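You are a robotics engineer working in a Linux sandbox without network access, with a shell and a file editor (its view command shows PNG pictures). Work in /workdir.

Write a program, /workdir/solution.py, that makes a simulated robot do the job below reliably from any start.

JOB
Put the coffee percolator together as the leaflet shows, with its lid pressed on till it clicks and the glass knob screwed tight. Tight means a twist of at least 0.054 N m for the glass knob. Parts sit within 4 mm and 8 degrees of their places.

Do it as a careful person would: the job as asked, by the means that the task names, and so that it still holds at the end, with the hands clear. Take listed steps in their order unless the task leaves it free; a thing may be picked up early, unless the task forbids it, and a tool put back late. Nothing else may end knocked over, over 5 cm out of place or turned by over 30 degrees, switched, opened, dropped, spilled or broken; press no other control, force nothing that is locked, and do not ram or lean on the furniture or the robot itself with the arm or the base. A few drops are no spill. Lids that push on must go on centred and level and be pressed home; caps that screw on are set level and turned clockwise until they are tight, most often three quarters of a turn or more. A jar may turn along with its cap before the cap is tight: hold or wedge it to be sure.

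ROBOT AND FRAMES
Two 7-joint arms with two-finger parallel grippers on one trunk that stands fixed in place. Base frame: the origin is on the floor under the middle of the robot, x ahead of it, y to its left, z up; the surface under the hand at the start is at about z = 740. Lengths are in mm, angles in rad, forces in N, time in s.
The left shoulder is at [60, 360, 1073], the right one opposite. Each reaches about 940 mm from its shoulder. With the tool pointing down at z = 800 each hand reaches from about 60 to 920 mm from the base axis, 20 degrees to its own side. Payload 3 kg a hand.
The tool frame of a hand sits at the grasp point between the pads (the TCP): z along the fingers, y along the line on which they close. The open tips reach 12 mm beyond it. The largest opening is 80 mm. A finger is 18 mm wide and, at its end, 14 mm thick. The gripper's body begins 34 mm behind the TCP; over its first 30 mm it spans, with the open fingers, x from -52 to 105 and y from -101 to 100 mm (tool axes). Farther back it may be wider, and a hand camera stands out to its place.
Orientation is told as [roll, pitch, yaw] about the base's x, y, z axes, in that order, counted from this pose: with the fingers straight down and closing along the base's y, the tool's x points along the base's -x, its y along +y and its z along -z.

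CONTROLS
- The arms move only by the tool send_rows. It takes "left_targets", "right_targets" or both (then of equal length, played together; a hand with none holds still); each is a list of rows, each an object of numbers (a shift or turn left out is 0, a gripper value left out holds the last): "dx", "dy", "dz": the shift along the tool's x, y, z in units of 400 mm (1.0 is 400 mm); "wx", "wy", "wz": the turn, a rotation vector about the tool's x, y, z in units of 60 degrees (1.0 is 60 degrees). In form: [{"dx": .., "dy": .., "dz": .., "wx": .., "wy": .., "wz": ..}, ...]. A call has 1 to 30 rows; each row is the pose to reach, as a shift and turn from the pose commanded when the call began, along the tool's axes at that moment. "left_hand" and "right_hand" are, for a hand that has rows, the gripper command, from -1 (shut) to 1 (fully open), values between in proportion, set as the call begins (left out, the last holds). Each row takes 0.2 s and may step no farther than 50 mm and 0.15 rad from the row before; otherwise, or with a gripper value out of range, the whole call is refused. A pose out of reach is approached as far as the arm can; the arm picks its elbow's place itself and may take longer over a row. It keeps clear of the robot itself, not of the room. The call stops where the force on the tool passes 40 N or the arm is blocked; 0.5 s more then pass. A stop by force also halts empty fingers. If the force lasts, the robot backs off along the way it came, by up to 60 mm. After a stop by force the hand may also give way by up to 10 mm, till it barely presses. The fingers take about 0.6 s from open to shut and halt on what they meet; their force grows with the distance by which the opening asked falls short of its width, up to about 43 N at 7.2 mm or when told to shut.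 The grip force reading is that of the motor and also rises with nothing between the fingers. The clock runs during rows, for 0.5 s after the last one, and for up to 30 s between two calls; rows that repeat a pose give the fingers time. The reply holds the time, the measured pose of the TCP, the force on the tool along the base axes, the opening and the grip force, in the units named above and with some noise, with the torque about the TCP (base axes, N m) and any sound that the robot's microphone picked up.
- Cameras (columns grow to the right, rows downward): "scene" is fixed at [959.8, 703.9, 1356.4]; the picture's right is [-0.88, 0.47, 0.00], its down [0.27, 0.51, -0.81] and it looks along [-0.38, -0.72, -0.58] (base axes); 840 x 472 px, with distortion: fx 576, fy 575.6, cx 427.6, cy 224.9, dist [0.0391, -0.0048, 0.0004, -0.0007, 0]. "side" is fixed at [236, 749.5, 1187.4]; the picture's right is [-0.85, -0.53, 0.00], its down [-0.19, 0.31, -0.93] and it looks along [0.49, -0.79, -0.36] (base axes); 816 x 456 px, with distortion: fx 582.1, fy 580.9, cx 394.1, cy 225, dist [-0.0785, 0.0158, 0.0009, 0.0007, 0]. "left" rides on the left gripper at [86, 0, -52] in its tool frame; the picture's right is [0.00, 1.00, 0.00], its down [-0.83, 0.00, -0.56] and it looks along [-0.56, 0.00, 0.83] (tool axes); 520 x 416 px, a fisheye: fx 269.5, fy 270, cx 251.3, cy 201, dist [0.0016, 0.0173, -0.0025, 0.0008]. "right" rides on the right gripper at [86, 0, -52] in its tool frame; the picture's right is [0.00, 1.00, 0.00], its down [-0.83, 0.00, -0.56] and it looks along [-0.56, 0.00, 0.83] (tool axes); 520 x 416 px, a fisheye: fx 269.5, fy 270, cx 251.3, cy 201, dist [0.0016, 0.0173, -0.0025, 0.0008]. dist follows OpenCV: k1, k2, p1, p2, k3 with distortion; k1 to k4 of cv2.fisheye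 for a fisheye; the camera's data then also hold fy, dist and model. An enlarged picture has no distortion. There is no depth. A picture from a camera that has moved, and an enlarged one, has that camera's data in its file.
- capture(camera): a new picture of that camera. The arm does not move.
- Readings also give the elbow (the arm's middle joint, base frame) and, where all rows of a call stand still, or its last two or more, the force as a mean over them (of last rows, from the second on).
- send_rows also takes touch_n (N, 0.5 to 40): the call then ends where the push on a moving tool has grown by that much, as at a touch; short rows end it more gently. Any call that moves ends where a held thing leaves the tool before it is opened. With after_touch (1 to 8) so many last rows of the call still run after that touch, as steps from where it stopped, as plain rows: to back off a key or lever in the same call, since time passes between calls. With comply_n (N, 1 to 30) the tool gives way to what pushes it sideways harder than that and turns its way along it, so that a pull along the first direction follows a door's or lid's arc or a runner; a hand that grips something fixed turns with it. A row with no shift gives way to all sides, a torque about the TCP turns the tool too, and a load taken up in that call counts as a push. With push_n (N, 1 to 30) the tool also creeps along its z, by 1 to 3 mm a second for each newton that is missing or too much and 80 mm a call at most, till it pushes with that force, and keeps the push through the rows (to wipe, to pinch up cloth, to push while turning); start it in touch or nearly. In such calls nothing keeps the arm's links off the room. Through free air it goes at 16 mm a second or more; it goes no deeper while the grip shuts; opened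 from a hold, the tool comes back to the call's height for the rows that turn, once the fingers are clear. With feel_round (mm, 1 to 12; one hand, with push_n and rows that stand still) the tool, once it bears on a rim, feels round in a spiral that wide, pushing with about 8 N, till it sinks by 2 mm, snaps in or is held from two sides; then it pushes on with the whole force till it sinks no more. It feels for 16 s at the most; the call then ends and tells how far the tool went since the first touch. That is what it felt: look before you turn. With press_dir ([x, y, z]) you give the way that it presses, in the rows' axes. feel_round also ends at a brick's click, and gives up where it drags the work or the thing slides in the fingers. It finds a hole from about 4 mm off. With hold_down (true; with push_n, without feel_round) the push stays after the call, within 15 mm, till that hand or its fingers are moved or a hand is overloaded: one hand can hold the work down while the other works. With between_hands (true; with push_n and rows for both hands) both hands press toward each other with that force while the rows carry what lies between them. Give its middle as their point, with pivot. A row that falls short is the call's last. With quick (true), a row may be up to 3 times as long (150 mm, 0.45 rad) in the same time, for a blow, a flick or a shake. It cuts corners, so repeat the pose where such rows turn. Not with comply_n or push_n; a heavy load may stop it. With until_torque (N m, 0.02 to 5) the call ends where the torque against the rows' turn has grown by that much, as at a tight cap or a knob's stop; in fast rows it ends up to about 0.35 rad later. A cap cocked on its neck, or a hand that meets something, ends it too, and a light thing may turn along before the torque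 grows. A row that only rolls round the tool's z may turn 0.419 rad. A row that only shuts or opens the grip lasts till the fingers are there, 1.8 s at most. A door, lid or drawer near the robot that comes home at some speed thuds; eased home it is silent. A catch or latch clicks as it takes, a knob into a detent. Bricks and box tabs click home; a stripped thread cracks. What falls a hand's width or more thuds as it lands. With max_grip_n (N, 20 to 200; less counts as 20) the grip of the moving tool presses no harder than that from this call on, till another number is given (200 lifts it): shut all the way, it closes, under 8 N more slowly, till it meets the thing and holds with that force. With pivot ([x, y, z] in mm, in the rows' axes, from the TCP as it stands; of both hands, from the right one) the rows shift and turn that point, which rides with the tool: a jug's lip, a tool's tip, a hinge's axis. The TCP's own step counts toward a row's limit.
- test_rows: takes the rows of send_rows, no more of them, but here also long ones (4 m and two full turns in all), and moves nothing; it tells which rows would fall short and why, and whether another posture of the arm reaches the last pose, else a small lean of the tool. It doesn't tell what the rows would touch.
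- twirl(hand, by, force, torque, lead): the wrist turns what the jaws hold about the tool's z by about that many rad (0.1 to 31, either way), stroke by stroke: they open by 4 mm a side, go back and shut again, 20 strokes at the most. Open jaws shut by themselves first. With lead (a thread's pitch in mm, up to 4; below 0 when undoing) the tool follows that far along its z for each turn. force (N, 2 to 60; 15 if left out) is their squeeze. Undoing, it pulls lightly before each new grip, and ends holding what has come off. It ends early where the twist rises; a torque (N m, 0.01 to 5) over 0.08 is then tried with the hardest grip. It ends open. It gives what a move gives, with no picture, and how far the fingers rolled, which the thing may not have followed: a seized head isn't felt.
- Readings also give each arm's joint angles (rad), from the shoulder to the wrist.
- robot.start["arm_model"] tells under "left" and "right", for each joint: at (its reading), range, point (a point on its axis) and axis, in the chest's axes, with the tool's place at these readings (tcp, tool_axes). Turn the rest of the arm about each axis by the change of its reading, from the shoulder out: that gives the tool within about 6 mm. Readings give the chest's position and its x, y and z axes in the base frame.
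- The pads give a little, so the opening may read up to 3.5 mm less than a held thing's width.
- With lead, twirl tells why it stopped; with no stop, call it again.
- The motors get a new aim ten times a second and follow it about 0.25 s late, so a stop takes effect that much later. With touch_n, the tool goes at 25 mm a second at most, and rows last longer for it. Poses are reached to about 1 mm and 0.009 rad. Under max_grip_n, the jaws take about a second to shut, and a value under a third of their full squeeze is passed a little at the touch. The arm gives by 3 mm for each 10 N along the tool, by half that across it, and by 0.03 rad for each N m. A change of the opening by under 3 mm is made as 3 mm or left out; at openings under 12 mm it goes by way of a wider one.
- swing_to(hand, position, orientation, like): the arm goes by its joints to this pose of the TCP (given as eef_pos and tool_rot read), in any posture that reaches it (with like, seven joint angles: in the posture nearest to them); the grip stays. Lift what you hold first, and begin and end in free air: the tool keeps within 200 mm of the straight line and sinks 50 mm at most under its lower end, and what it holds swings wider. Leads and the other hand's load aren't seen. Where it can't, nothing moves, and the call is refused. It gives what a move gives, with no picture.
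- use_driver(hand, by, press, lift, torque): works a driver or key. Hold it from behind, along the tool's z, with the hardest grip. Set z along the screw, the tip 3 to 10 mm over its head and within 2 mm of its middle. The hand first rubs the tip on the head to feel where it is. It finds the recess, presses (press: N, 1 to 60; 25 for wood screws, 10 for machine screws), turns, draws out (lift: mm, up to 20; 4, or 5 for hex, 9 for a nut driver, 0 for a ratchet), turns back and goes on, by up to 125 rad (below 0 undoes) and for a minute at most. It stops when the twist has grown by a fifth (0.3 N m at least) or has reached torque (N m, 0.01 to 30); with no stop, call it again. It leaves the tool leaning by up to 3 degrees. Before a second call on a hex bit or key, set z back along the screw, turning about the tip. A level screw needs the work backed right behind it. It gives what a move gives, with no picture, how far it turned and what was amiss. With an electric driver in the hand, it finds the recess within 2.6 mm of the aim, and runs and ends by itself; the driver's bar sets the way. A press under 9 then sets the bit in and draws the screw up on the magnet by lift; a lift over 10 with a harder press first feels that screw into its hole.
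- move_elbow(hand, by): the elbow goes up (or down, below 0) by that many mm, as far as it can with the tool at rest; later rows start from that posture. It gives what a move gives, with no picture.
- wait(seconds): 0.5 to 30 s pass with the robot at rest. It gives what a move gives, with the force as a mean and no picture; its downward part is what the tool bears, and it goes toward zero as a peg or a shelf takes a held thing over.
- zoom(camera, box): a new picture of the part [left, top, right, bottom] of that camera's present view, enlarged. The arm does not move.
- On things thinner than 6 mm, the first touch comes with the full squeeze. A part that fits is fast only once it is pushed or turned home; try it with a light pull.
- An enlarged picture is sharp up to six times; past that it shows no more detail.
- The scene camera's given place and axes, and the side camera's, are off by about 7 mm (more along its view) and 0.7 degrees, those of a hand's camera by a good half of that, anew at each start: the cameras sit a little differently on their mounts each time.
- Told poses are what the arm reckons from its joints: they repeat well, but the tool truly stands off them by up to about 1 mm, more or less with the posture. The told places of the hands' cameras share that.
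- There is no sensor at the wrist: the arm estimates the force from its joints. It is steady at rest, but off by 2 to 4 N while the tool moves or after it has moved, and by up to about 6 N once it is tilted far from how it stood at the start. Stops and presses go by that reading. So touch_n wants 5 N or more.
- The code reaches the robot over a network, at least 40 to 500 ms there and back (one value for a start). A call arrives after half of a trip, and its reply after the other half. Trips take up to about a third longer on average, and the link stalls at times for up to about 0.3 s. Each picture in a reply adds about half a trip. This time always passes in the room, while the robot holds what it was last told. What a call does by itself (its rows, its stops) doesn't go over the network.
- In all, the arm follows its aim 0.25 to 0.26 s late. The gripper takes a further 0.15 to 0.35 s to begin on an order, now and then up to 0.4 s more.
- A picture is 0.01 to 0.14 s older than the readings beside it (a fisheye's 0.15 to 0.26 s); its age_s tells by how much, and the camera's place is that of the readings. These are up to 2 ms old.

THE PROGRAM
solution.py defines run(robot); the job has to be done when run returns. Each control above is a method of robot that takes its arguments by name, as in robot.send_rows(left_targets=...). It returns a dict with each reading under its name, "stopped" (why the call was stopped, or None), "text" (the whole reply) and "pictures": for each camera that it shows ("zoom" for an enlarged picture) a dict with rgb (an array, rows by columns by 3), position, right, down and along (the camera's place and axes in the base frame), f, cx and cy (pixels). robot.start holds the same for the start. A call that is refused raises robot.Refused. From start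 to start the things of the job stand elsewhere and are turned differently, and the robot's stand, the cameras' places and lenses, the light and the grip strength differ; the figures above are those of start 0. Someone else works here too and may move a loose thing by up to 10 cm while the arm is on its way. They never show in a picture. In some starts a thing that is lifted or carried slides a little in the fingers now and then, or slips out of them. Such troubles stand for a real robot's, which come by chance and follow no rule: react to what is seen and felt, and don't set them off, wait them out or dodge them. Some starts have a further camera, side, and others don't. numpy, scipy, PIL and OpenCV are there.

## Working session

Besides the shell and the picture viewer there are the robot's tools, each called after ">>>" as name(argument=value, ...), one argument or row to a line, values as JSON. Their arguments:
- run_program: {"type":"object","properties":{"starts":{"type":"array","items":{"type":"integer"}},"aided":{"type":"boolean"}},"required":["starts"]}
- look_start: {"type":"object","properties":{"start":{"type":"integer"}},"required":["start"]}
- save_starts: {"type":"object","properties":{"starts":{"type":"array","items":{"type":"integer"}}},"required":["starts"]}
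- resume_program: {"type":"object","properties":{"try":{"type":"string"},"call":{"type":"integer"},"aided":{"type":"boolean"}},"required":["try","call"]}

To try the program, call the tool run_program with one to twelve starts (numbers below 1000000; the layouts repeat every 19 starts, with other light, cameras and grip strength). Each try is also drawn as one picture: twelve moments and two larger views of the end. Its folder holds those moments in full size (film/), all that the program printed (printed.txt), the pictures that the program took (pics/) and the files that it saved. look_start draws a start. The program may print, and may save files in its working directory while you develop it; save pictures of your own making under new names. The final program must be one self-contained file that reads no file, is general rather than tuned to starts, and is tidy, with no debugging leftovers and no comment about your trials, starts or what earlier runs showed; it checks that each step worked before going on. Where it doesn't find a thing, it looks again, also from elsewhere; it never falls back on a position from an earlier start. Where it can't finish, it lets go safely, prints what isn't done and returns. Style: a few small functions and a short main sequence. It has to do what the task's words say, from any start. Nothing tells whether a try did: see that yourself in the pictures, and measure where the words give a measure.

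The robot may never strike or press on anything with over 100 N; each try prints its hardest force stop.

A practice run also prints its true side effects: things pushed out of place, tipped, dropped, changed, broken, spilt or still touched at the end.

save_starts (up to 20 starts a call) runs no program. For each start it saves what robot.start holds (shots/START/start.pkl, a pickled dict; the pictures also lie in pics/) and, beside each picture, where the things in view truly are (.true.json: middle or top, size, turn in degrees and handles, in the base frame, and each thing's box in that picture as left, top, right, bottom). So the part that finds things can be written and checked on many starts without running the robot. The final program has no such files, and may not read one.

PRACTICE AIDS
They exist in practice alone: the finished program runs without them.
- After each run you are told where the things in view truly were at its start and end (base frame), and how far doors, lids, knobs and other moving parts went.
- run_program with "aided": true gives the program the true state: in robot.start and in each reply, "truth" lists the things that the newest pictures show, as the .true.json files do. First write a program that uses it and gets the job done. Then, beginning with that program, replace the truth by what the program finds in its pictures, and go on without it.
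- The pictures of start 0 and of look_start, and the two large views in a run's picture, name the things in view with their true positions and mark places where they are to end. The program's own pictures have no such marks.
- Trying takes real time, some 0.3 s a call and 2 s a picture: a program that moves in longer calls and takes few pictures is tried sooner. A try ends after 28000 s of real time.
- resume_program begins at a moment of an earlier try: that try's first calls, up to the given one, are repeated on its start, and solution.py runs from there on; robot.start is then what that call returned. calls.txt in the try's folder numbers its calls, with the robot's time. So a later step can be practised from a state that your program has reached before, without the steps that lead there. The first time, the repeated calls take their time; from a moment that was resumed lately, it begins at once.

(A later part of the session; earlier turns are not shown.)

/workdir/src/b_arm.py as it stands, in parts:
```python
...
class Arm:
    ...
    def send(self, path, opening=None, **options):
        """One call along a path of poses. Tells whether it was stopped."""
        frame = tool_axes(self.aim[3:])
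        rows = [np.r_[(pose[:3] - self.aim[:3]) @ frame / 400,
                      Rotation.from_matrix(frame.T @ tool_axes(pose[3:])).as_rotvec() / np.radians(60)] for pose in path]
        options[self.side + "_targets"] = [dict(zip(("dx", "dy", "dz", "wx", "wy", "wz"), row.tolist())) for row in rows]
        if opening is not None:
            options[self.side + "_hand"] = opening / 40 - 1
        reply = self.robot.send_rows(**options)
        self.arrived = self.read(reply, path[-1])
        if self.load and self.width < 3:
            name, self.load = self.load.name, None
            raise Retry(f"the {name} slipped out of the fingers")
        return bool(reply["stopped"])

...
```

```bash
cd /workdir && cat runs/019_start60/printed.txt; awk '/Done: calibrate the right/,/Done: put in the basket/' runs/019_start60/calls.log | sed 's/send_rows//; s/stopped in row.*/STOP/; s/array//g; s/  */ /g; s/ R[0-9.]* / /; s/T\[[^]]*\]//' | grep -v "zoom\|targets': 1}" | cut -c1-190
```

```text
Done: calibrate the left camera
Done: calibrate the right camera
Trying again: the pump stem is no longer where it was
Trying again: the pump stem is no longer where it was
Trying again: the pump stem stopped 3 mm off its seat
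Done: put in the pump stem
Trying again: the basket stopped 57 mm off its seat
Done: put in the basket
Done: put in the spreader plate
Done: put in the lid
top -0.8000000000000682
Done: screw on the glass knob
real time 1480 cpu 34
>> Done: calibrate the right camera
#47 {'right_targets': 19} | t64.8 [419.8, -430.4, 1069.3] [0.002, 0.002, 0.002] F[1.6, -2.3, -1.0]  w80.1 g0.1 
#48 {'left_targets': 7} | t66.7 [519.9, 259.3, 1079.9] [0.002, 0.0, 0.0] F[0.8, 0.5, -0.6]  w80.1 g0.1 
#50 capture {'camera': 'left'}
#51 {'left_targets': 7} | t69.6 [419.3, 429.8, 1070.0] [0.0, 0.0, 0.0] F[-1.6, -1.5, -1.0]  w80.1 g0.0 
#52 {'right_targets': 7} | t71.7 [520.0, -259.3, 1079.5] [0.0, 0.002, 0.002] F[1.3, -0.7, -0.2]  w80.1 g0.0 
#54 capture {'camera': 'right'}
#55 {'right_targets': 7} | t75.6 [419.4, -430.0, 1069.5] [0.002, 0.002, 0.0] F[2.7, -1.1, 0.2]  w80.1 g0.1 
#56 {'left_targets': 8} | t77.9 [641.4, 385.4, 985.8] [0.002, 0.0, 0.0] F[1.1, -0.9, 2.0]  w80.1 g0.1 
#59 {'left_targets': 11} | t81.6 [637.2, 390.5, 985.5] [0.002, -0.002, 1.201] F[-0.3, 0.9, -1.0]  w80.1 g0.1 
 FIT recognise pump stem [0.78, 0.35] (([637.2, 386.8, 745.1]), ([ -0.4, 0.1, 100. ])) [[0.9, 0.5, 1.0, 1.0], [0.7, 0.8, 1.0, 1.0]] 
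#62 {'left_targets': 11, 'left_hand': -0.25} | t87.1 [636.9, 385.7, 954.8] [0.002, 0.002, 0.0] F[0.4, 2.6, -0.1]  w30.2 g0.1 
#63 {'touch_n': 10, 'left_targets': 8} | t90.4 [636.2, 385.8, 892.9] [0.002, 0.002, 0.002] F[1.7, 1.0, -0.1]  w30.2 g0.0 
 FIT pick pump stem [0.03] ('None', ([637., 387., 745.])) 
>> Trying again: the pump stem is no longer where it was
#66 {'left_targets': 6, 'left_hand': 0.16} | t93.7 [636.2, 386.0, 892.9] [0.002, 0.002, 0.002] F[1.8, 1.3, 0.0]  w46.0 g0.0 
#67 {'left_targets': 5} | t95.2 [636.2, 386.1, 918.1] [0.002, 0.002, 0.002] F[0.9, -1.1, -0.5]  w46.0 g0.1 
#68 {'left_targets': 3} | t96.4 [636.2, 386.2, 955.0] [0.0, 0.002, 0.002] F[0.4, 2.4, 0.0]  w46.0 g0.1 
#69 {'left_targets': 2} | t97.4 [643.2, 386.0, 986.4] [0.002, 0.002, 0.002] F[-0.4, 0.7, 0.2]  w46.0 g0.1 
#72 {'left_targets': 11} | t101.0 [639.0, 392.4, 986.1] [0.0, 0.0, 1.201] F[0.9, -0.5, -0.6]  w46.0 g0.1 
 FIT recognise pump stem [0.43, 0.33] (([639.1, 356.7, 746.2]), ([ 3.1, 5.5, 99.8])) [[0.8, 0.2, 0.0, 0.0], [0.7, 0.2, 0.0, 0.0]] 
#75 {'left_targets': 14, 'left_hand': -0.25} | t107.7 [641.6, 361.9, 954.9] [0.002, 0.004, -0.405] F[-0.2, 0.8, -0.8]  w30.2 g0.1 
#76 {'touch_n': 10, 'left_targets': 8} | t110.9 [642.4, 362.0, 894.0] [0.002, 0.004, -0.403] F[-0.8, 0.4, 1.3]  w30.2 g0.1 
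 FIT pick pump stem [0.34] ('None', ([639., 357., 746.])) 
>> Trying again: the pump stem is no longer where it was
#79 {'left_targets': 6, 'left_hand': 0.16} | t114.5 [642.4, 362.0, 894.1] [0.002, 0.004, -0.403] F[-0.8, 0.6, 1.2]  w46.0 g0.0 
#80 {'left_targets': 5} | t116.1 [642.4, 361.3, 918.9] [0.002, 0.004, -0.403] F[0.1, -0.2, -0.4]  w46.0 g0.1 
#81 {'left_targets': 3} | t117.2 [641.7, 361.6, 955.1] [0.002, 0.004, -0.403] F[0.8, 0.0, -0.4]  w46.0 g0.2 
#82 {'left_targets': 5} | t118.8 [647.2, 359.4, 986.0] [0.002, 0.002, -0.003] F[0.7, 0.1, -1.2]  w46.0 g0.1 
#85 {'left_targets': 11} | t122.5 [643.6, 365.7, 985.6] [0.002, 0.0, 1.203] F[-0.2, 0.8, -1.5]  w46.0 g0.0 
 FIT recognise pump stem [0.78, 0.34] (([639.2, 356.7, 744.8]), ([ -0.3, 0.1, 100. ])) [[0.9, 0.5, 0.9, 1.0], [0.7, 0.8, 1.0, 1.0]] 
#88 {'left_targets': 11, 'left_hand': -0.25} | t128.2 [638.6, 356.6, 955.3] [0.002, 0.003, 0.002] F[2.0, 1.3, -0.4]  w30.2 g0.0 
#89 {'touch_n': 10, 'left_targets': 8} | t131.5 [638.4, 355.6, 893.0] [0.002, 0.003, 0.002] F[1.3, 0.6, -1.0]  w30.2 g0.2 
 FIT pick pump stem [0.78] (([638.9, 356.8, 745.3]), ([ -0.9, 0.2, 100. ])) [[0.9, 0.4, 0.9, 1.0]] 
#92 {'left_targets': 2} | t133.6 [638.1, 357.3, 892.7] [0.002, 0.003, 0.004] F[1.7, -0.4, -1.4]  w30.2 g0.0 
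#93 {'touch_n': 8, 'left_targets': 7} | t136.0 [638.3, 357.3, 853.4] [0.002, 0.003, 0.002] F[1.6, 0.9, 0.4]  w30.2 g0.0 
#94 {'left_targets': 6, 'left_hand': -1.0} | t138.2 [638.3, 357.2, 853.4] [0.002, 0.003, 0.002] F[1.6, 1.0, 0.3]  w7.8 g21.8 
#95 {'left_targets': 5} | t139.7 [638.2, 357.7, 878.1] [0.002, 0.003, 0.002] F[0.3, 1.7, -1.6]  w7.8 g21.7 
#96 {'left_targets': 7} | t141.7 [637.8, 357.1, 1028.6] [0.002, 0.003, 0.004] F[-0.7, 0.9, -0.2]  w7.8 g22.3 
#97 {'left_targets': 4} | t143.2 [622.2, 268.4, 1028.4] [0.002, 0.003, 0.002] F[0.3, 0.6, -0.8]  w7.8 g22.0 
 FIT recognise pot [0.9] (([637.6, 136.2, 739.6]), ([ -0.3, 0.5, 100. ])) [[0.9, 0.7]] 
#100 {'left_targets': 5} | t145.9 [636.7, 136.3, 1027.5] [-0.002, 0.0, -0.005] F[-2.0, 0.7, -1.3]  w7.8 g22.4 
 FIT study_load pump stem [0.63, 0.36, 0.31, 0.36] (([638.2, 135.3, 920.9]), ([ -2.9, 0.4, 100. ])) [[0.8, 0.5, 0.0, 1.0]] 
#103 {'left_targets': 2} | t148.8 [638.1, 136.3, 1029.2] [-0.003, 0.031, -0.005] F[0.5, 1.2, -0.8]  w7.8 g21.6 
#104 {'touch_n': 10, 'left_targets': 5} | t150.8 [638.5, 136.3, 998.2] [-0.003, 0.031, -0.005] F[-0.1, 0.6, -0.3]  w7.8 g21.8 
#105 {'left_targets': 2} | t151.7 [640.0, 137.0, 998.3] [-0.003, 0.031, -0.005] F[-1.8, -0.1, -1.3]  w7.8 g21.9 
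#106 {'left_targets': 2} | t152.7 [639.9, 137.0, 998.3] [-0.003, 0.031, -0.005] F[-1.7, -0.2, -1.3]  w7.8 g22.1 
#107 {'touch_n': 8, 'left_targets': 20} | t158.7 [639.3, 137.1, 863.4] [-0.003, 0.031, -0.005] F[-0.1, 1.5, 0.7]  w7.8 g21.9 
#108 {'touch_n': 8, 'left_targets': 4} | t160.0 [640.2, 137.6, 854.1] [-0.002, 0.031, -0.004] F[2.2, 2.2, 0.6]  w7.8 g21.6 STOP
>> Trying again: the pump stem stopped 3 mm off its seat
#109 {'left_targets': 5} | t161.6 [639.6, 137.6, 879.0] [-0.003, 0.031, -0.005] F[1.7, -0.1, -0.8]  w7.8 g22.2 
#110 {'left_targets': 7} | t163.6 [639.8, 137.9, 1029.4] [-0.003, 0.031, -0.005] F[0.5, 0.6, 0.9]  w7.8 g21.9 
#111 {'left_targets': 5} | t165.1 [624.7, 271.6, 1027.2] [0.002, 0.004, -0.001] F[1.9, 1.0, -1.8]  w7.8 g22.0 
 FIT recognise pot [0.88] (([637.6, 135.6, 739.3]), ([ -0.3, 0.8, 100. ])) [[0.9, 0.7]] 
#114 {'left_targets': 5} | t167.9 [636.8, 136.2, 1027.2] [-0.003, 0.0, -0.002] F[0.5, 0.4, -0.3]  w7.8 g22.2 
 FIT study_load pump stem [0.63, 0.38, 0.39, 0.28] (([639. , 135.7, 918.3]), ([ -1.8, 0.5, 100. ])) [[0.8, 0.6, 0.0, 1.0]] 
#117 {'left_targets': 2} | t170.8 [636.6, 136.7, 1029.8] [0.0, 0.021, -0.002] F[-0.9, 0.4, 0.1]  w7.8 g22.0 
#118 {'touch_n': 10, 'left_targets': 5} | t172.8 [636.5, 136.0, 999.9] [0.0, 0.019, -0.002] F[1.6, 0.7, -0.5]  w7.8 g22.3 
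#119 {'left_targets': 2} | t173.7 [637.3, 136.7, 999.7] [0.0, 0.021, -0.002] F[1.1, 1.1, -0.4]  w7.8 g22.0 
#120 {'touch_n': 8, 'left_targets': 20} | t179.8 [637.4, 136.9, 865.1] [0.0, 0.021, -0.002] F[0.3, 2.3, 2.0]  w7.8 g22.3 
#121 {'touch_n': 8, 'left_targets': 4} | t181.4 [637.4, 136.2, 853.0] [0.0, 0.013, -0.004] F[0.7, 1.5, 1.9]  w7.8 g22.1 STOP
#122 {'left_targets': 6, 'left_hand': -0.4} | t183.6 [637.4, 136.2, 853.0] [0.0, 0.013, -0.004] F[0.6, 1.4, 1.6]  w23.7 g0.0 
#123 {'left_targets': 5} | t185.2 [637.5, 136.0, 877.9] [0.0, 0.013, -0.004] F[-0.8, 1.6, -0.4]  w23.7 g0.2 
#124 {'left_targets': 5} | t186.7 [637.3, 136.0, 956.6] [0.0, 0.013, -0.004] F[-0.1, -0.4, -0.4]  w23.7 g0.1 
#125 {'left_targets': 4} | t188.1 [643.2, 135.8, 1039.2] [-0.004, -0.002, -0.002] F[-0.3, 2.6, -1.3]  w23.7 g0.1 
 FIT recognise pot [0.92] (([636.4, 137.8, 739.9]), ([ -0.1, -0.1, 100. ])) [[0.9, 0.9]] 
 FIT check tip of the stem [0.97] (([638.3, 136. , 744. ]), ([ -0., -0., 100.])) [[1.0, 1.0]] 
>> Done: put in the pump stem
#128 {'left_targets': 7} | t191.3 [519.3, 259.9, 1080.5] [0.0, -0.002, -0.004] F[1.4, -0.7, 0.3]  w23.7 g0.0 
#130 capture {'camera': 'left'}
#131 {'left_targets': 7} | t194.2 [420.3, 429.7, 1070.3] [0.0, -0.002, -0.002] F[1.2, 1.1, -1.2]  w23.7 g0.0 
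#132 {'right_targets': 7} | t196.2 [519.6, -258.9, 1079.2] [0.0, 0.004, 0.002] F[1.8, -0.9, -0.1]  w80.1 g0.0 
#134 capture {'camera': 'right'}
#135 {'right_targets': 7} | t200.0 [419.7, -429.7, 1069.4] [0.0, 0.002, 0.002] F[2.7, -0.8, -0.6]  w80.1 g0.1 
#136 {'left_targets': 12} | t203.8 [757.2, 412.4, 956.9] [0.0, -0.002, -0.004] F[0.0, 0.6, 1.1]  w23.7 g0.0 
 FIT recognise basket [0.83] (([756.9, 417.6, 744.3]), ([ -0. , 0.5, 100. ])) [[1.0, 0.9, 0.5, 1.0]] 
#139 {'left_targets': 2, 'left_hand': -0.12} | t206.8 [757.3, 417.2, 955.8] [0.0, -0.002, -0.004] F[-0.8, 0.3, 1.7]  w35.6 g0.1 
#140 {'touch_n': 10, 'left_targets': 14} | t212.8 [757.9, 417.0, 826.8] [0.0, -0.002, -0.004] F[0.4, -0.1, 1.0]  w35.6 g0.1 
 FIT pick basket [0.88] (([756.2, 417.5, 744.2]), ([ 0.9, 0.5, 100. ])) [[0.8, 0.9, 1.0, 1.0]] 
#143 {'left_targets': 2} | t214.9 [756.9, 418.1, 826.9] [0.0, -0.002, -0.004] F[0.5, 0.1, 0.8]  w35.6 g0.1 
#144 {'left_targets': 2} | t215.9 [756.2, 417.6, 827.1] [0.0, -0.002, -0.004] F[-0.2, 0.1, 0.3]  w35.6 g0.1 
#145 {'touch_n': 8, 'left_targets': 7} | t218.3 [756.6, 418.1, 786.6] [0.0, -0.002, -0.004] F[1.0, 1.7, 1.7]  w35.6 g0.1 
#146 {'left_targets': 6, 'left_hand': -1.0} | t220.4 [756.6, 418.1, 786.6] [0.002, -0.002, -0.004] F[1.3, 1.6, 1.7]  w14.3 g22.2 
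#147 {'left_targets': 5} | t222.0 [756.3, 417.6, 811.5] [0.0, -0.002, -0.004] F[-1.4, 1.1, -1.9]  w14.3 g21.7 
#148 {'left_targets': 8} | t224.2 [755.9, 418.0, 963.4] [0.0, -0.002, -0.004] F[1.1, 1.3, -1.0]  w14.3 g22.6 
#149 {'left_targets': 7} | t226.2 [636.4, 254.4, 1001.7] [0.0, -0.002, -0.004] F[1.2, 4.2, -1.8]  w14.3 g22.1 
 FIT recognise pot [0.9] (([637.4, 136.2, 739.4]), ([ -0.3, 0.5, 100. ])) [[0.9, 0.7]] 
 FIT insert tip of the stem [0.94] (([638.5, 135.4, 744. ]), ([ -0., 0., 100.])) [[0.8, 1.0]] 
#152 {'left_targets': 5} | t229.0 [638.7, 134.9, 962.4] [0.0, -0.002, -0.004] F[-0.6, 0.1, -0.4]  w14.3 g22.3 
 FIT study_load basket [0.78, 0.48, 0.24, 0.24] (([638.6, 135.3, 919.8]), ([ 1.1, 0.2, 100. ])) [[0.7, 0.8, 0.9, 1.0]] 
#155 {'left_targets': 2} | t231.8 [638.6, 135.0, 963.4] [-0.002, -0.014, -0.004] F[0.7, 0.3, -0.6]  w14.3 g22.4 
#156 {'touch_n': 10, 'left_targets': 4} | t233.8 [638.1, 134.7, 934.1] [-0.002, -0.014, -0.004] F[2.7, 1.1, 1.4]  w14.3 g21.8 
#157 {'left_targets': 2} | t234.8 [638.6, 136.3, 934.1] [-0.002, -0.014, -0.004] F[2.2, 1.2, 1.2]  w14.3 g22.1 
#158 {'left_targets': 2} | t235.7 [638.2, 134.9, 933.9] [-0.002, -0.014, -0.004] F[2.3, 0.8, -0.2]  w14.3 g21.4 
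#159 {'touch_n': 8, 'left_targets': 15} | t237.8 [638.3, 134.9, 906.2] [0.0, -0.012, -0.003] F[2.1, 1.6, 0.8]  w13.5 g21.5 STOP
>> Trying again: the basket stopped 57 mm off its seat
#160 {'left_targets': 5} | t239.5 [638.4, 134.9, 931.5] [-0.002, -0.014, -0.003] F[1.4, 0.8, -1.0]  w13.5 g22.0 
#161 {'left_targets': 3} | t240.7 [638.3, 134.6, 964.0] [-0.002, -0.014, -0.003] F[1.2, 0.8, -0.8]  w13.5 g21.6 
#162 {'left_targets': 5} | t242.3 [636.7, 254.3, 1001.6] [-0.002, -0.004, -0.005] F[0.1, -0.6, -0.6]  w13.5 g21.8 
 FIT recognise pot [0.88] (([643.4, 135.9, 739.3]), ([ -0.3, 0.7, 100. ])) [[0.9, 0.7]] 
 FIT insert tip of the stem [0.94] (([644.2, 135.1, 744. ]), ([ -0., 0., 100.])) [[0.9, 1.0]] 
#165 {'left_targets': 5} | t245.3 [643.9, 135.1, 963.1] [0.0, -0.002, -0.003] F[0.1, 1.5, -0.4]  w13.5 g22.1 
 FIT study_load basket [0.74, 0.26, 0.22, 0.21] (([649.3, 135.3, 921.8]), ([-14.4, -0.1, 99. ])) [[0.6, 0.8, 0.9, 1.0]] 
#168 {'left_targets': 3} | t248.8 [644.0, 134.4, 972.9] [0.002, 0.138, -0.002] F[-2.1, 1.5, -0.8]  w13.5 g21.9 
#169 {'touch_n': 10, 'left_targets': 5} | t251.1 [644.8, 134.3, 934.0] [0.002, 0.136, -0.001] F[0.8, 0.1, -1.7]  w13.5 g22.4 
#170 {'left_targets': 2} | t252.1 [643.9, 135.1, 933.6] [0.002, 0.136, -0.001] F[1.4, 0.8, -2.0]  w13.5 g21.9 
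#171 {'left_targets': 2} | t253.0 [644.6, 134.5, 933.5] [0.002, 0.136, -0.001] F[2.1, 0.9, -2.0]  w13.5 g22.1 
#172 {'touch_n': 8, 'left_targets': 15} | t257.5 [645.0, 134.6, 848.5] [0.002, 0.136, -0.001] F[-1.0, 0.1, -0.7]  w13.5 g22.3 STOP
#173 {'left_targets': 2} | t258.5 [644.0, 136.4, 848.2] [0.002, 0.136, -0.001] F[-0.9, -0.5, -0.5]  w13.5 g21.9 
#174 {'left_targets': 2} | t259.5 [643.1, 135.4, 848.4] [0.002, 0.136, -0.001] F[-0.6, -0.9, -0.5]  w13.5 g22.1 
#175 {'left_targets': 2} | t260.5 [644.0, 136.2, 848.1] [0.002, 0.136, -0.001] F[-1.2, -1.0, 0.3]  w13.5 g22.1 
#176 {'left_targets': 2} | t261.4 [642.9, 135.6, 848.3] [0.002, 0.136, -0.001] F[-1.1, -0.9, 0.3]  w13.5 g21.8 
#177 {'left_targets': 6, 'left_hand': -0.26} | t263.6 [642.9, 135.6, 848.3] [0.002, 0.136, -0.001] F[-1.0, -1.1, 0.3]  w29.6 g0.1 
#178 {'left_targets': 5} | t265.2 [643.3, 136.4, 873.7] [0.002, 0.136, -0.001] F[-1.0, 1.1, -0.5]  w29.6 g0.0 
#179 {'left_targets': 5} | t266.7 [642.2, 135.5, 964.9] [0.002, 0.136, -0.001] F[2.3, 0.6, -0.5]  w29.6 g0.0 
#180 {'left_targets': 4} | t268.2 [648.5, 135.5, 1038.6] [-0.002, -0.002, -0.003] F[2.0, 0.6, -1.3]  w29.6 g0.2 
 FIT recognise pot [0.9] (([642.4, 136.8, 740.2]), ([ 0.2, 0.3, 100. ])) [[1.0, 0.9]] 
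 FIT check basket [0.75] (([642.9, 135.1, 806. ]), ([ -0., -0., 100.])) [[0.9, 0.8, 0.5, 0.7]] 
>> Done: put in the basket
```

```bash
cd /workdir && cat runs/019_start67/printed.txt; awk '/Done: calibrate the right/,/Done: put in the pump/' runs/019_start67/calls.log | sed 's/send_rows//; s/stopped in row.*/STOP/; s/array//g; s/  */ /g; s/ R[0-9.]* / /; s/T\[[^]]*\]//' | grep -v "targets': 1}" | cut -c1-170
```

```text
Done: calibrate the left camera
Done: calibrate the right camera
Trying again: the pump stem doesn't sit in its place
Trying again: the pump stem doesn't sit in its place
Done: put in the pump stem
Done: put in the basket
Done: put in the spreader plate
Trying again: the lid is no longer where it was
Done: put in the lid
top 0.2999999999999545
Done: screw on the glass knob
real time 1591 cpu 36
>> Done: calibrate the right camera
#47 {'right_targets': 18} | t69.1 [420.2, -430.2, 1070.2] [0.0, 0.002, 0.0] F[1.1, 0.2, 0.0]  w80.1 g0.1 
#48 {'left_targets': 7} | t71.4 [519.8, 259.8, 1079.8] [0.002, -0.005, -0.004] F[1.0, 0.7, -0.3]  w80.1 g0.0 
#50 capture {'camera': 'left'}
#51 {'left_targets': 7} | t74.9 [419.8, 430.6, 1069.8] [0.002, -0.005, -0.002] F[0.7, 0.0, 0.6]  w80.1 g0.1 
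#52 {'right_targets': 7} | t77.0 [520.5, -259.6, 1080.1] [-0.002, 0.004, 0.0] F[0.9, 0.0, -0.1]  w80.1 g0.2 
#54 capture {'camera': 'right'}
#55 {'right_targets': 7} | t81.1 [419.8, -430.5, 1069.5] [0.0, -0.002, 0.0] F[-0.4, 1.2, 0.6]  w80.1 g0.0 
#56 {'left_targets': 8} | t84.2 [593.3, 343.6, 987.1] [0.002, -0.005, -0.004] F[1.1, 1.1, 0.6]  w80.1 g0.1 
#58 zoom {'camera': 'left', 'box': [134, 18, 366, 249]}
#59 {'left_targets': 11} | t89.2 [590.0, 348.7, 986.5] [-0.002, 0.0, 1.199] F[1.2, 1.2, -0.3]  w80.1 g0.1 
#61 zoom {'camera': 'left', 'box': [136, 18, 368, 250]}
 FIT recognise pump stem [0.79, 0.34] (([587.4, 342. , 744.5]), ([ -0.4, 0. , 100. ])) [[0.9, 0.4, 1.0, 1.0], [0.8, 0.8, 1.0, 1.0]] 
#62 {'left_targets': 11, 'left_hand': -0.25} | t95.1 [586.8, 342.3, 955.0] [0.0, 0.0, -0.003] F[-0.4, 0.3, 1.1]  w29.9 g0.0 
#63 {'touch_n': 10, 'left_targets': 8} | t98.5 [587.5, 341.8, 892.6] [0.0, 0.0, -0.002] F[-0.1, -0.5, -0.4]  w29.9 g0.0 
#65 zoom {'camera': 'left', 'box': [119, 60, 384, 325]}
 FIT pick pump stem [0.78] (([587.3, 341.9, 745.1]), ([ -0.9, 0.2, 100. ])) [[0.9, 0.4, 1.0, 1.0]] 
#66 {'left_targets': 2} | t101.2 [585.9, 342.6, 892.8] [0.0, 0.0, -0.002] F[-0.4, -0.1, -0.9]  w29.9 g0.0 
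#67 {'left_targets': 2} | t102.3 [586.6, 341.6, 892.8] [0.0, 0.0, -0.002] F[-0.7, 1.0, -1.0]  w29.9 g0.0 
#68 {'left_targets': 2} | t103.4 [586.0, 342.2, 892.7] [0.0, 0.0, -0.002] F[-0.6, 0.5, -1.4]  w29.9 g0.1 
#69 {'touch_n': 8, 'left_targets': 7} | t105.8 [586.3, 342.0, 853.2] [0.0, 0.0, -0.002] F[1.2, -0.5, 0.1]  w29.9 g0.2 
#70 {'left_targets': 6, 'left_hand': -1.0} | t108.1 [586.3, 342.1, 853.1] [0.0, 0.0, -0.002] F[1.1, -0.3, 0.4]  w8.0 g31.5 
#71 {'left_targets': 5} | t109.9 [586.0, 342.0, 877.9] [0.0, 0.0, -0.002] F[0.2, -0.2, 0.8]  w8.0 g31.0 
#72 {'left_targets': 7} | t112.0 [585.7, 342.0, 1028.8] [0.002, -0.001, -0.002] F[0.5, -0.8, -0.1]  w8.0 g31.1 
#73 {'left_targets': 6} | t113.9 [656.4, 186.0, 1028.1] [0.0, 0.0, -0.002] F[-0.1, -0.1, 0.1]  w8.0 g30.7 
#75 zoom {'camera': 'left', 'box': [18, 76, 195, 254]}
 FIT recognise pot [0.84] (([675.1, 52.7, 739.3]), ([ -0. , 0.5, 100. ])) [[1.0, 0.8]] 
#76 {'left_targets': 5} | t117.1 [673.7, 51.9, 1027.6] [0.0, 0.0, -0.002] F[-0.3, -1.2, -0.3]  w8.0 g31.6 
#78 zoom {'camera': 'left', 'box': [99, 88, 402, 391]}
 FIT study_load pump stem [0.69, 0.41, 0.36, 0.29] (([674.8, 52.2, 919.4]), ([ -1. , 0.2, 100. ])) [[0.9, 0.5, 0.1, 1.0]] 
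#79 {'left_targets': 2} | t120.5 [674.2, 52.3, 1029.2] [0.002, 0.01, -0.002] F[-0.1, -0.2, -0.3]  w8.0 g31.4 
#80 {'touch_n': 10, 'left_targets': 4} | t122.6 [674.5, 52.2, 999.6] [0.002, 0.01, -0.002] F[-0.5, -0.9, 0.9]  w8.0 g30.8 
#81 {'left_targets': 2} | t123.7 [674.3, 53.7, 999.7] [0.002, 0.01, -0.002] F[-1.4, -0.4, 0.7]  w8.0 g30.9 
#82 {'left_targets': 2} | t124.8 [675.1, 52.7, 999.5] [0.002, 0.01, -0.002] F[-0.6, -1.1, 0.5]  w8.0 g30.8 
#83 {'touch_n': 8, 'left_targets': 20} | t130.9 [675.6, 52.6, 864.5] [0.002, 0.01, -0.002] F[-0.5, 0.5, -0.8]  w8.0 g31.1 
#84 {'touch_n': 8, 'left_targets': 4} | t132.6 [676.5, 52.4, 853.2] [0.0, 0.005, -0.001] F[0.3, 1.4, -0.7]  w8.0 g31.1 STOP
#85 {'left_targets': 6, 'left_hand': -0.4} | t134.9 [676.5, 52.3, 853.2] [0.0, 0.005, -0.001] F[0.2, 1.1, -0.9]  w24.0 g0.1 
#86 {'left_targets': 5} | t136.6 [676.2, 52.0, 878.4] [0.0, 0.005, -0.001] F[1.2, 0.4, -0.3]  w24.0 g0.2 
#87 {'left_targets': 5} | t138.3 [676.2, 52.2, 956.1] [0.002, 0.005, -0.001] F[0.9, 0.6, 0.3]  w24.0 g0.0 
#88 {'left_targets': 4} | t139.8 [680.7, 51.9, 1039.1] [0.003, -0.006, 0.0] F[0.3, -1.1, 1.3]  w24.0 g0.1 
#90 zoom {'camera': 'left', 'box': [151, 33, 352, 235]}
 FIT recognise pot [0.91] (([674.8, 53.5, 740.1]), ([ -0.2, 0.2, 100. ])) [[1.0, 1.0]] 
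 FIT check tip of the stem [0.97] (([677.4, 52.3, 744. ]), ([ -0., -0., 100.])) [[1.0, 1.0]] 
>> Trying again: the pump stem doesn't sit in its place
#91 {'left_targets': 3} | t142.7 [680.8, 53.4, 990.4] [0.005, -0.006, -0.002] F[0.4, -0.5, -0.5]  w24.0 g0.1 
#93 zoom {'camera': 'left', 'box': [134, 17, 366, 249]}
#94 {'left_targets': 11} | t146.8 [676.5, 59.0, 989.5] [-0.002, -0.002, 1.198] F[0.8, -0.2, 0.7]  w24.0 g0.0 
#96 zoom {'camera': 'left', 'box': [135, 19, 367, 251]}
 FIT recognise pump stem [0.57, 0.29] (([677.7, 52.1, 744.2]), ([ -0.4, 0.1, 100. ])) [[0.5, 0.8, 1.0, 1.0], [0.5, 0.8, 0.9, 1.0]] 
#97 {'left_targets': 11, 'left_hand': -0.25} | t152.9 [677.2, 52.5, 954.6] [0.005, -0.004, 0.0] F[-0.9, -1.4, 1.3]  w29.9 g0.1 
#98 {'touch_n': 10, 'left_targets': 8} | t156.4 [677.4, 51.6, 892.1] [0.005, -0.004, 0.002] F[1.5, -0.5, 0.1]  w29.9 g0.0 
#100 zoom {'camera': 'left', 'box': [118, 60, 384, 326]}
 FIT pick pump stem [0.51] (([677.5, 52.1, 744.8]), ([ -0.9, 0.2, 100. ])) [[0.2, 0.7, 1.0, 1.0]] 
#101 {'left_targets': 2} | t159.0 [676.9, 52.7, 892.0] [0.003, -0.004, 0.002] F[1.2, -1.1, -0.1]  w29.9 g0.0 
#102 {'left_targets': 2} | t160.2 [676.8, 52.7, 892.0] [0.005, -0.004, 0.002] F[1.1, -1.2, -0.1]  w29.9 g0.0 
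#103 {'touch_n': 8, 'left_targets': 7} | t162.6 [676.4, 52.1, 853.2] [0.005, -0.004, 0.002] F[0.6, 0.0, 0.1]  w29.9 g0.1 
#104 {'left_targets': 6, 'left_hand': -1.0} | t164.9 [676.4, 52.1, 853.0] [0.003, -0.004, 0.002] F[0.6, 0.1, 0.0]  w8.0 g30.5 
#105 {'left_targets': 5} | t166.6 [676.1, 51.6, 877.3] [0.003, -0.004, 0.002] F[-0.5, -1.8, -1.0]  w8.0 g30.9 
#106 {'left_targets': 8} | t168.9 [675.2, 52.1, 1028.4] [0.005, -0.004, 0.002] F[-0.2, -1.2, -1.2]  w8.0 g30.8 
#107 {'left_targets': 5} | t170.6 [661.4, 188.6, 1028.5] [0.002, -0.006, 0.0] F[1.0, -0.3, -0.8]  w8.0 g31.3 
#109 zoom {'camera': 'left', 'box': [17, 75, 194, 252]}
 FIT recognise pot [0.89] (([675.2, 52.5, 739.1]), ([ -0.1, 0.5, 100. ])) [[0.9, 0.7]] 
#110 {'left_targets': 5} | t173.8 [674.6, 52.5, 1028.1] [0.002, -0.004, 0.0] F[0.1, -1.7, 0.2]  w7.8 g30.6 
#112 zoom {'camera': 'left', 'box': [99, 88, 402, 391]}
 FIT study_load pump stem [0.7, 0.37, 0.35, 0.27] (([675.9, 52.7, 919.8]), ([ -1.2, 0. , 100. ])) [[0.9, 0.6, 0.1, 1.0]] 
#113 {'left_targets': 2} | t177.1 [674.7, 52.6, 1028.8] [-0.003, 0.002, 0.0] F[-0.1, -1.1, -0.8]  w7.8 g30.9 
#114 {'touch_n': 10, 'left_targets': 4} | t179.1 [674.7, 52.8, 998.9] [-0.003, 0.003, 0.0] F[-0.1, -0.4, 0.8]  w7.8 g31.1 
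#115 {'touch_n': 8, 'left_targets': 20} | t185.2 [675.7, 52.5, 863.5] [-0.003, 0.003, 0.0] F[0.0, -0.5, 0.4]  w7.8 g31.0 
#116 {'touch_n': 8, 'left_targets': 4} | t186.9 [676.5, 52.1, 852.7] [-0.003, -0.002, 0.0] F[0.6, -1.4, 0.6]  w7.8 g30.2 STOP
#117 {'left_targets': 6, 'left_hand': -0.4} | t189.2 [676.4, 52.1, 852.7] [-0.003, -0.002, 0.0] F[0.6, -1.7, 0.9]  w24.0 g0.0 
#118 {'left_targets': 5} | t191.0 [676.3, 52.1, 877.4] [-0.003, -0.002, 0.0] F[0.3, -0.8, -0.4]  w24.0 g0.1 
#119 {'left_targets': 5} | t192.7 [675.4, 52.8, 955.6] [-0.003, -0.002, 0.0] F[-1.2, 0.0, 0.7]  w24.0 g0.1 
#120 {'left_targets': 4} | t194.2 [679.9, 53.6, 1038.8] [-0.004, -0.005, -0.002] F[0.3, 0.1, 1.7]  w24.0 g0.1 
#122 zoom {'camera': 'left', 'box': [150, 34, 351, 236]}
 FIT recognise pot [0.9] (([674.2, 53.7, 740.1]), ([ 0.2, -0.2, 100. ])) [[0.9, 1.0]] 
 FIT check tip of the stem [0.97] (([677.4, 51.8, 744. ]), ([ -0., 0., 100.])) [[1.0, 1.0]] 
>> Trying again: the pump stem doesn't sit in its place
#123 {'left_targets': 3} | t197.1 [679.2, 53.8, 990.2] [-0.004, -0.005, 0.0] F[-0.1, -0.4, 0.7]  w24.0 g0.0 
#125 zoom {'camera': 'left', 'box': [135, 19, 367, 251]}
#126 {'left_targets': 11} | t201.3 [675.6, 59.8, 990.3] [-0.007, -0.002, 1.201] F[0.7, 0.3, -0.2]  w24.0 g0.1 
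#128 zoom {'camera': 'left', 'box': [135, 18, 367, 250]}
 FIT recognise pump stem [0.59, 0.32] (([677.5, 51.6, 744.6]), ([ -0.3, 0.1, 100. ])) [[0.6, 0.8, 1.0, 1.0], [0.5, 0.8, 1.0, 1.0]] 
#129 {'left_targets': 11, 'left_hand': -0.25} | t207.2 [676.0, 52.7, 954.5] [0.0, -0.01, 0.002] F[-0.3, -0.8, 0.6]  w29.9 g0.0 
#130 {'touch_n': 10, 'left_targets': 8} | t210.6 [676.6, 52.1, 892.2] [-0.002, -0.01, 0.002] F[0.7, -0.3, 1.6]  w29.9 g0.1 
#132 zoom {'camera': 'left', 'box': [118, 61, 383, 326]}
 FIT pick pump stem [0.48] (([677.9, 51.8, 744.9]), ([ -1.1, 0.2, 100. ])) [[0.1, 0.7, 1.0, 1.0]] 
#133 {'touch_n': 8, 'left_targets': 7} | t214.6 [676.7, 51.8, 852.9] [-0.002, -0.01, 0.002] F[1.0, -0.3, 1.6]  w29.9 g0.0 
#134 {'left_targets': 6, 'left_hand': -1.0} | t216.9 [676.7, 51.8, 852.9] [-0.002, -0.01, 0.002] F[0.8, -0.2, 1.5]  w7.8 g30.8 
#135 {'left_targets': 5} | t218.6 [677.1, 52.1, 877.9] [0.0, -0.01, 0.002] F[1.7, 0.3, -0.4]  w7.8 g31.1 
#136 {'left_targets': 8} | t220.9 [675.3, 52.4, 1028.1] [0.0, -0.01, 0.002] F[1.5, -0.3, -0.4]  w7.8 g31.2 
#137 {'left_targets': 5} | t222.6 [659.9, 189.7, 1027.5] [0.0, -0.01, 0.003] F[0.2, 0.5, 0.4]  w7.8 g31.2 
#139 zoom {'camera': 'left', 'box': [16, 75, 193, 253]}
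 FIT recognise pot [0.91] (([675.1, 52.6, 739.6]), ([ -0.1, 0.5, 100. ])) [[1.0, 0.7]] 
#140 {'left_targets': 5} | t226.0 [672.9, 53.7, 1027.9] [-0.002, -0.01, 0.002] F[-0.9, 0.5, -0.3]  w7.8 g31.2 
#142 zoom {'camera': 'left', 'box': [99, 87, 403, 391]}
 FIT study_load pump stem [0.68, 0.4, 0.38, 0.31] (([674. , 53.1, 919.4]), ([ -1. , 0.3, 100. ])) [[0.9, 0.6, 0.1, 1.0]] 
#143 {'left_targets': 2} | t229.2 [673.9, 54.0, 1028.6] [0.0, -0.01, 0.002] F[-1.9, 0.0, -0.9]  w7.8 g30.8 
#144 {'touch_n': 10, 'left_targets': 4} | t231.3 [674.1, 54.0, 999.6] [0.0, -0.01, 0.002] F[-0.4, -0.2, 0.6]  w7.8 g31.2 
#145 {'left_targets': 2} | t232.4 [673.1, 53.4, 999.6] [0.0, -0.01, 0.002] F[0.6, -0.1, 0.6]  w7.8 g30.5 
#146 {'left_targets': 2} | t233.6 [674.1, 53.1, 999.6] [0.0, -0.01, 0.002] F[0.8, -0.1, 0.2]  w7.8 g31.0 
#147 {'touch_n': 8, 'left_targets': 20} | t239.7 [674.7, 53.4, 864.4] [0.0, -0.01, 0.002] F[0.0, -1.5, -0.8]  w7.8 g31.7 
#148 {'touch_n': 8, 'left_targets': 4} | t241.3 [674.9, 53.3, 852.7] [-0.002, -0.01, 0.002] F[0.3, 1.0, 0.9]  w7.8 g31.1 STOP
#149 {'left_targets': 6, 'left_hand': -0.4} | t243.6 [674.9, 53.2, 852.7] [-0.002, -0.01, 0.002] F[0.3, 0.8, 0.3]  w24.0 g0.1 
#150 {'left_targets': 5} | t245.3 [674.8, 53.2, 877.6] [-0.002, -0.01, 0.002] F[-1.3, -0.2, -1.1]  w24.0 g0.0 
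#151 {'left_targets': 5} | t247.0 [674.0, 53.5, 954.5] [0.0, -0.01, 0.003] F[0.4, -0.1, 1.2]  w24.0 g0.1 
#152 {'left_targets': 4} | t248.5 [679.8, 53.1, 1038.9] [0.0, -0.01, 0.002] F[0.3, -2.0, -0.9]  w24.0 g0.1 
#154 zoom {'camera': 'left', 'box': [150, 33, 352, 235]}
 FIT recognise pot [0.9] (([674.8, 54.2, 740. ]), ([ -0.1, -0.4, 100. ])) [[0.9, 1.0]] 
 FIT check tip of the stem [0.97] (([675.7, 52.9, 744. ]), ([ -0., 0., 100.])) [[1.0, 1.0]] 
>> Done: put in the pump stem
```

```bash
cd /workdir && for r in runs/017_start0 runs/019_start58; do grep -B7 -A12 "slipped" $r/calls.log | sed 's/send_rows//; s/array//g; s/  */ /g; s/ R[0-9.]* / /; s/T\[[^]]*\]//' | grep -v "targets': 1}" | cut -c1-260; echo; done; ls dev runs; grep -l slipped runs/*/printed.txt
```

```text
#87 zoom {'camera': 'left', 'box': [109, 81, 393, 366]}
 FIT study_load pump stem [0.41] ('None', ([642., 113., 920.])) truth [640. 113. 901.] t1 y-96.0
#88 {'left_targets': 2} | t125.2 [639.8, 113.1, 1041.8] [0.003, 0.005, 0.0] F[-0.9, 1.0, -0.2]  w6.0 g43.4 
#89 {'touch_n': 10, 'left_targets': 4} | t127.2 [640.1, 113.4, 1012.0] [0.003, 0.005, 0.0] F[-1.1, 1.1, 0.2]  w5.7 g42.5 
#90 {'left_targets': 2} | t128.2 [638.7, 112.8, 1012.4] [0.003, 0.005, 0.0] F[-0.6, 1.2, 0.0]  w5.7 g42.9 
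#91 {'touch_n': 8, 'left_targets': 20} | t132.7 [638.1, 112.6, 912.2] [0.003, 0.005, 0.0] F[-0.7, 1.5, 2.0]  w0.0 g31.5 stopped in row 15 (left hand): the held thing left the tool; the commanded pose is now the measured one 
>> Trying again: the pump stem slipped out of the fingers
#92 {'left_targets': 6, 'left_hand': -0.6} | t134.7 [638.2, 112.5, 912.5] [0.003, 0.005, 0.0] F[-0.5, 1.5, 2.1]  w16.0 g0.0 
#93 {'left_targets': 5} | t136.3 [638.0, 112.8, 936.8] [0.003, 0.005, 0.0] F[-0.2, 0.0, -0.4]  w16.0 g0.1 
#94 {'left_targets': 2} | t137.3 [638.3, 113.1, 955.6] [0.001, 0.005, 0.0] F[-1.2, 0.4, -0.6]  w16.0 g0.0 
#95 {'left_targets': 8} | t139.5 [643.3, 326.5, 986.8] [0.007, -0.002, -0.002] F[-0.8, -0.8, 0.0]  w16.0 g0.0 
#97 zoom {'camera': 'left', 'box': [134, 18, 365, 250]}
#98 {'left_targets': 11} | t143.3 [639.6, 332.1, 986.2] [-0.002, -0.003, 1.199] F[-0.1, 0.5, 1.0]  w16.0 g0.0 
#100 zoom {'camera': 'left', 'box': [135, 18, 367, 250]}
 FIT recognise pump stem [0.07, 0.21] ('None', ([618., 344., 744.])) truth [639. 112. 744.] t0 y-105.0
#101 {'left_targets': 11} | t148.6 [645.7, 112.5, 989.9] [0.003, -0.008, 0.001] F[-0.2, 0.9, 1.1]  w16.0 g0.0 
--
#184 zoom {'camera': 'right', 'box': [96, 79, 403, 386]}
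 FIT pick spreader plate [0.98] (([ 630.7, -161.9, 743.7]), ([ -0.1, 0.2, 100. ])) [[1.0, 1.0]] truth [ 630. -162. 744.] t0 y-95.0
#185 {'right_targets': 2} | t277.5 [630.5, -162.0, 799.9] [0.0, 0.004, -0.002] F[2.2, 0.8, 0.2]  w35.8 g0.2 
#186 {'touch_n': 8, 'right_targets': 7} | t279.9 [630.8, -161.9, 759.8] [0.0, 0.004, -0.002] F[0.7, -1.0, 0.0]  w35.8 g0.2 
#187 {'right_targets': 6, 'right_hand': -1.0} | t282.3 [630.8, -161.9, 759.9] [0.0, 0.004, -0.002] F[0.8, -1.0, 0.0]  w14.1 g43.0 
#188 {'right_targets': 5} | t283.9 [630.6, -161.8, 784.4] [0.0, 0.004, -0.002] F[1.2, 0.2, -1.9]  w14.1 g43.2 
#189 {'right_targets': 8} | t285.4 [631.2, -162.1, 890.1] [0.0, 0.004, -0.002] F[2.6, -0.1, -0.7]  w0.0 g32.7 stopped in row 5 (right hand): the held thing left the tool; the commanded pose is now the measured one 
>> Trying again: the spreader plate slipped out of the fingers
#190 {'right_targets': 6, 'right_hand': -0.6} | t287.4 [631.0, -162.0, 890.3] [0.0, 0.004, -0.002] F[2.0, 0.1, -0.5]  w16.0 g0.1 
#191 {'right_targets': 5} | t289.0 [630.8, -162.2, 915.3] [0.0, 0.004, -0.002] F[1.6, -1.5, -0.6]  w16.0 g0.1 
#192 {'right_targets': 3} | t290.2 [630.6, -162.2, 955.4] [0.0, 0.004, -0.002] F[0.1, 0.0, -1.0]  w16.0 g0.1 
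#193 {'right_targets': 2} | t291.2 [621.7, -161.7, 955.0] [0.0, 0.004, -0.002] F[1.8, -0.3, -0.2]  w16.0 g0.1 
#195 zoom {'camera': 'right', 'box': [171, 55, 330, 215]}
 FIT recognise spreader plate [0.99] (([ 631.2, -160.8, 744.2]), ([ -0.1, 0.2, 100. ])) [[1.0, 1.0]] truth [ 630. -160. 744.] t0 y-90.0
#196 {'right_targets': 2, 'right_hand': -0.1} | t293.9 [631.1, -160.9, 955.1] [0.0, 0.004, -0.002] F[1.7, -0.3, -0.4]  w36.0 g0.0 
#197 {'touch_n': 10, 'right_targets': 17} | t300.8 [631.0, -160.5, 800.9] [0.0, 0.004, -0.002] F[1.0, 0.5, 0.9]  w36.0 g0.0 
#199 zoom {'camera': 'right', 'box': [97, 76, 403, 383]}
 FIT pick spreader plate [0.97] (([ 631. , -160.3, 744. ]), ([ -0.1, 0.2, 100. ])) [[1.0, 1.0]] truth [ 630. -160. 744.] t0 y-90.0

 FIT pick lid [0.86] (([ 710.4, -315.5, 744.2]), ([ 0.1, 0.2, 100. ])) [[0.9, 0.8, 1.0]] 
#182 {'right_targets': 2} | t329.4 [710.9, -315.2, 817.6] [0.0, -0.002, -0.001] F[-1.1, -0.7, 0.2]  w53.0 g0.1 
#183 {'right_targets': 2} | t330.7 [709.9, -314.9, 817.7] [0.0, -0.002, -0.001] F[0.4, -0.5, 1.0]  w53.0 g0.1 
#184 {'right_targets': 2} | t332.0 [710.6, -315.5, 817.7] [0.0, -0.002, -0.001] F[-0.8, 0.7, 0.3]  w53.0 g0.0 
#185 {'touch_n': 8, 'right_targets': 7} | t334.7 [710.4, -315.9, 777.8] [0.0, -0.002, -0.001] F[-0.8, 0.2, 0.3]  w53.0 g0.1 
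#186 {'right_targets': 6, 'right_hand': -1.0} | t337.2 [710.5, -315.9, 777.9] [0.0, -0.002, -0.001] F[-0.7, 0.2, 0.4]  w30.8 g42.1 
#187 {'right_targets': 5} | t338.7 [710.6, -315.8, 802.4] [0.0, -0.004, -0.001] F[0.1, -0.6, 0.3]  w0.0 g32.4 stopped in row 5 (right hand): the held thing left the tool; the commanded pose is now the measured one 
>> Trying again: the lid slipped out of the fingers
#188 {'right_targets': 6, 'right_hand': -0.6} | t341.2 [710.5, -315.9, 802.3] [0.0, -0.002, -0.001] F[0.0, -0.5, 0.3]  w16.0 g0.1 
#189 {'right_targets': 5} | t343.1 [710.2, -316.1, 827.6] [0.0, -0.004, -0.001] F[-0.1, -0.8, -0.4]  w16.0 g0.0 
#190 {'right_targets': 7} | t345.4 [710.3, -315.8, 955.0] [0.0, -0.002, -0.001] F[-1.3, -0.2, 1.1]  w16.0 g0.1 
#191 {'right_targets': 2} | t346.7 [706.0, -316.1, 955.1] [0.0, -0.004, -0.001] F[-0.2, -0.2, -0.5]  w16.0 g0.1 
#193 zoom {'camera': 'right', 'box': [159, 42, 343, 227]}
 FIT recognise lid [0.87] (([ 710. , -315.5, 744.4]), ([ 0. , 0.4, 100. ])) [[1.0, 0.8, 1.0]] 
#194 {'right_targets': 2, 'right_hand': 0.32} | t350.1 [709.3, -315.8, 955.2] [0.0, -0.002, -0.001] F[-0.7, -0.9, 0.7]  w53.0 g0.0 
#195 {'touch_n': 10, 'right_targets': 15} | t356.6 [710.2, -315.3, 818.1] [0.0, -0.002, -0.001] F[0.2, 0.0, 0.7]  w53.0 g0.1 
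#197 zoom {'camera': 'right', 'box': [103, 70, 398, 366]}
 FIT pick lid [0.85] (([ 710. , -315.2, 744.3]), ([ 0.1, 0.3, 100. ])) [[0.9, 0.8, 1.0]] 

dev:
V.py
a.png
arm.py
b.png
base.py
dbg.py
fitgeo.py
geo.py
hook.py
m1.py
m2.py
m3.py
m4.py
m_left.png
m_right.png
m_scene.png
mont.py
obs0.pkl
obs5.pkl
s6.py
show.sh
t_c3.py
t_cal.py
t_cal2.py
t_h.py
t_h2.py
t_k1.py
t_k2.py
t_k3.py
t_k4.py
t_rad.py
t_wide.py
tools.py
v1.py
vis.py
vis2.py

runs:
002_start0
003_start2
003_start4
004_start2
004_start4
005_start0
006_start0
007_start0
007_start5
008_start0
009_start0
010_start0
011_start0
012_start0
013_start0
014_start19
014_start20
014_start22
014_start23
016_start0
017_start0
018_start63
018_start64
019_start57
019_start58
019_start59
019_start60
019_start61
019_start62
019_start65
019_start66
019_start67
019_start68
019_start69
019_start70
runs/016_start0/printed.txt
runs/017_start0/printed.txt
runs/019_start58/printed.txt
```

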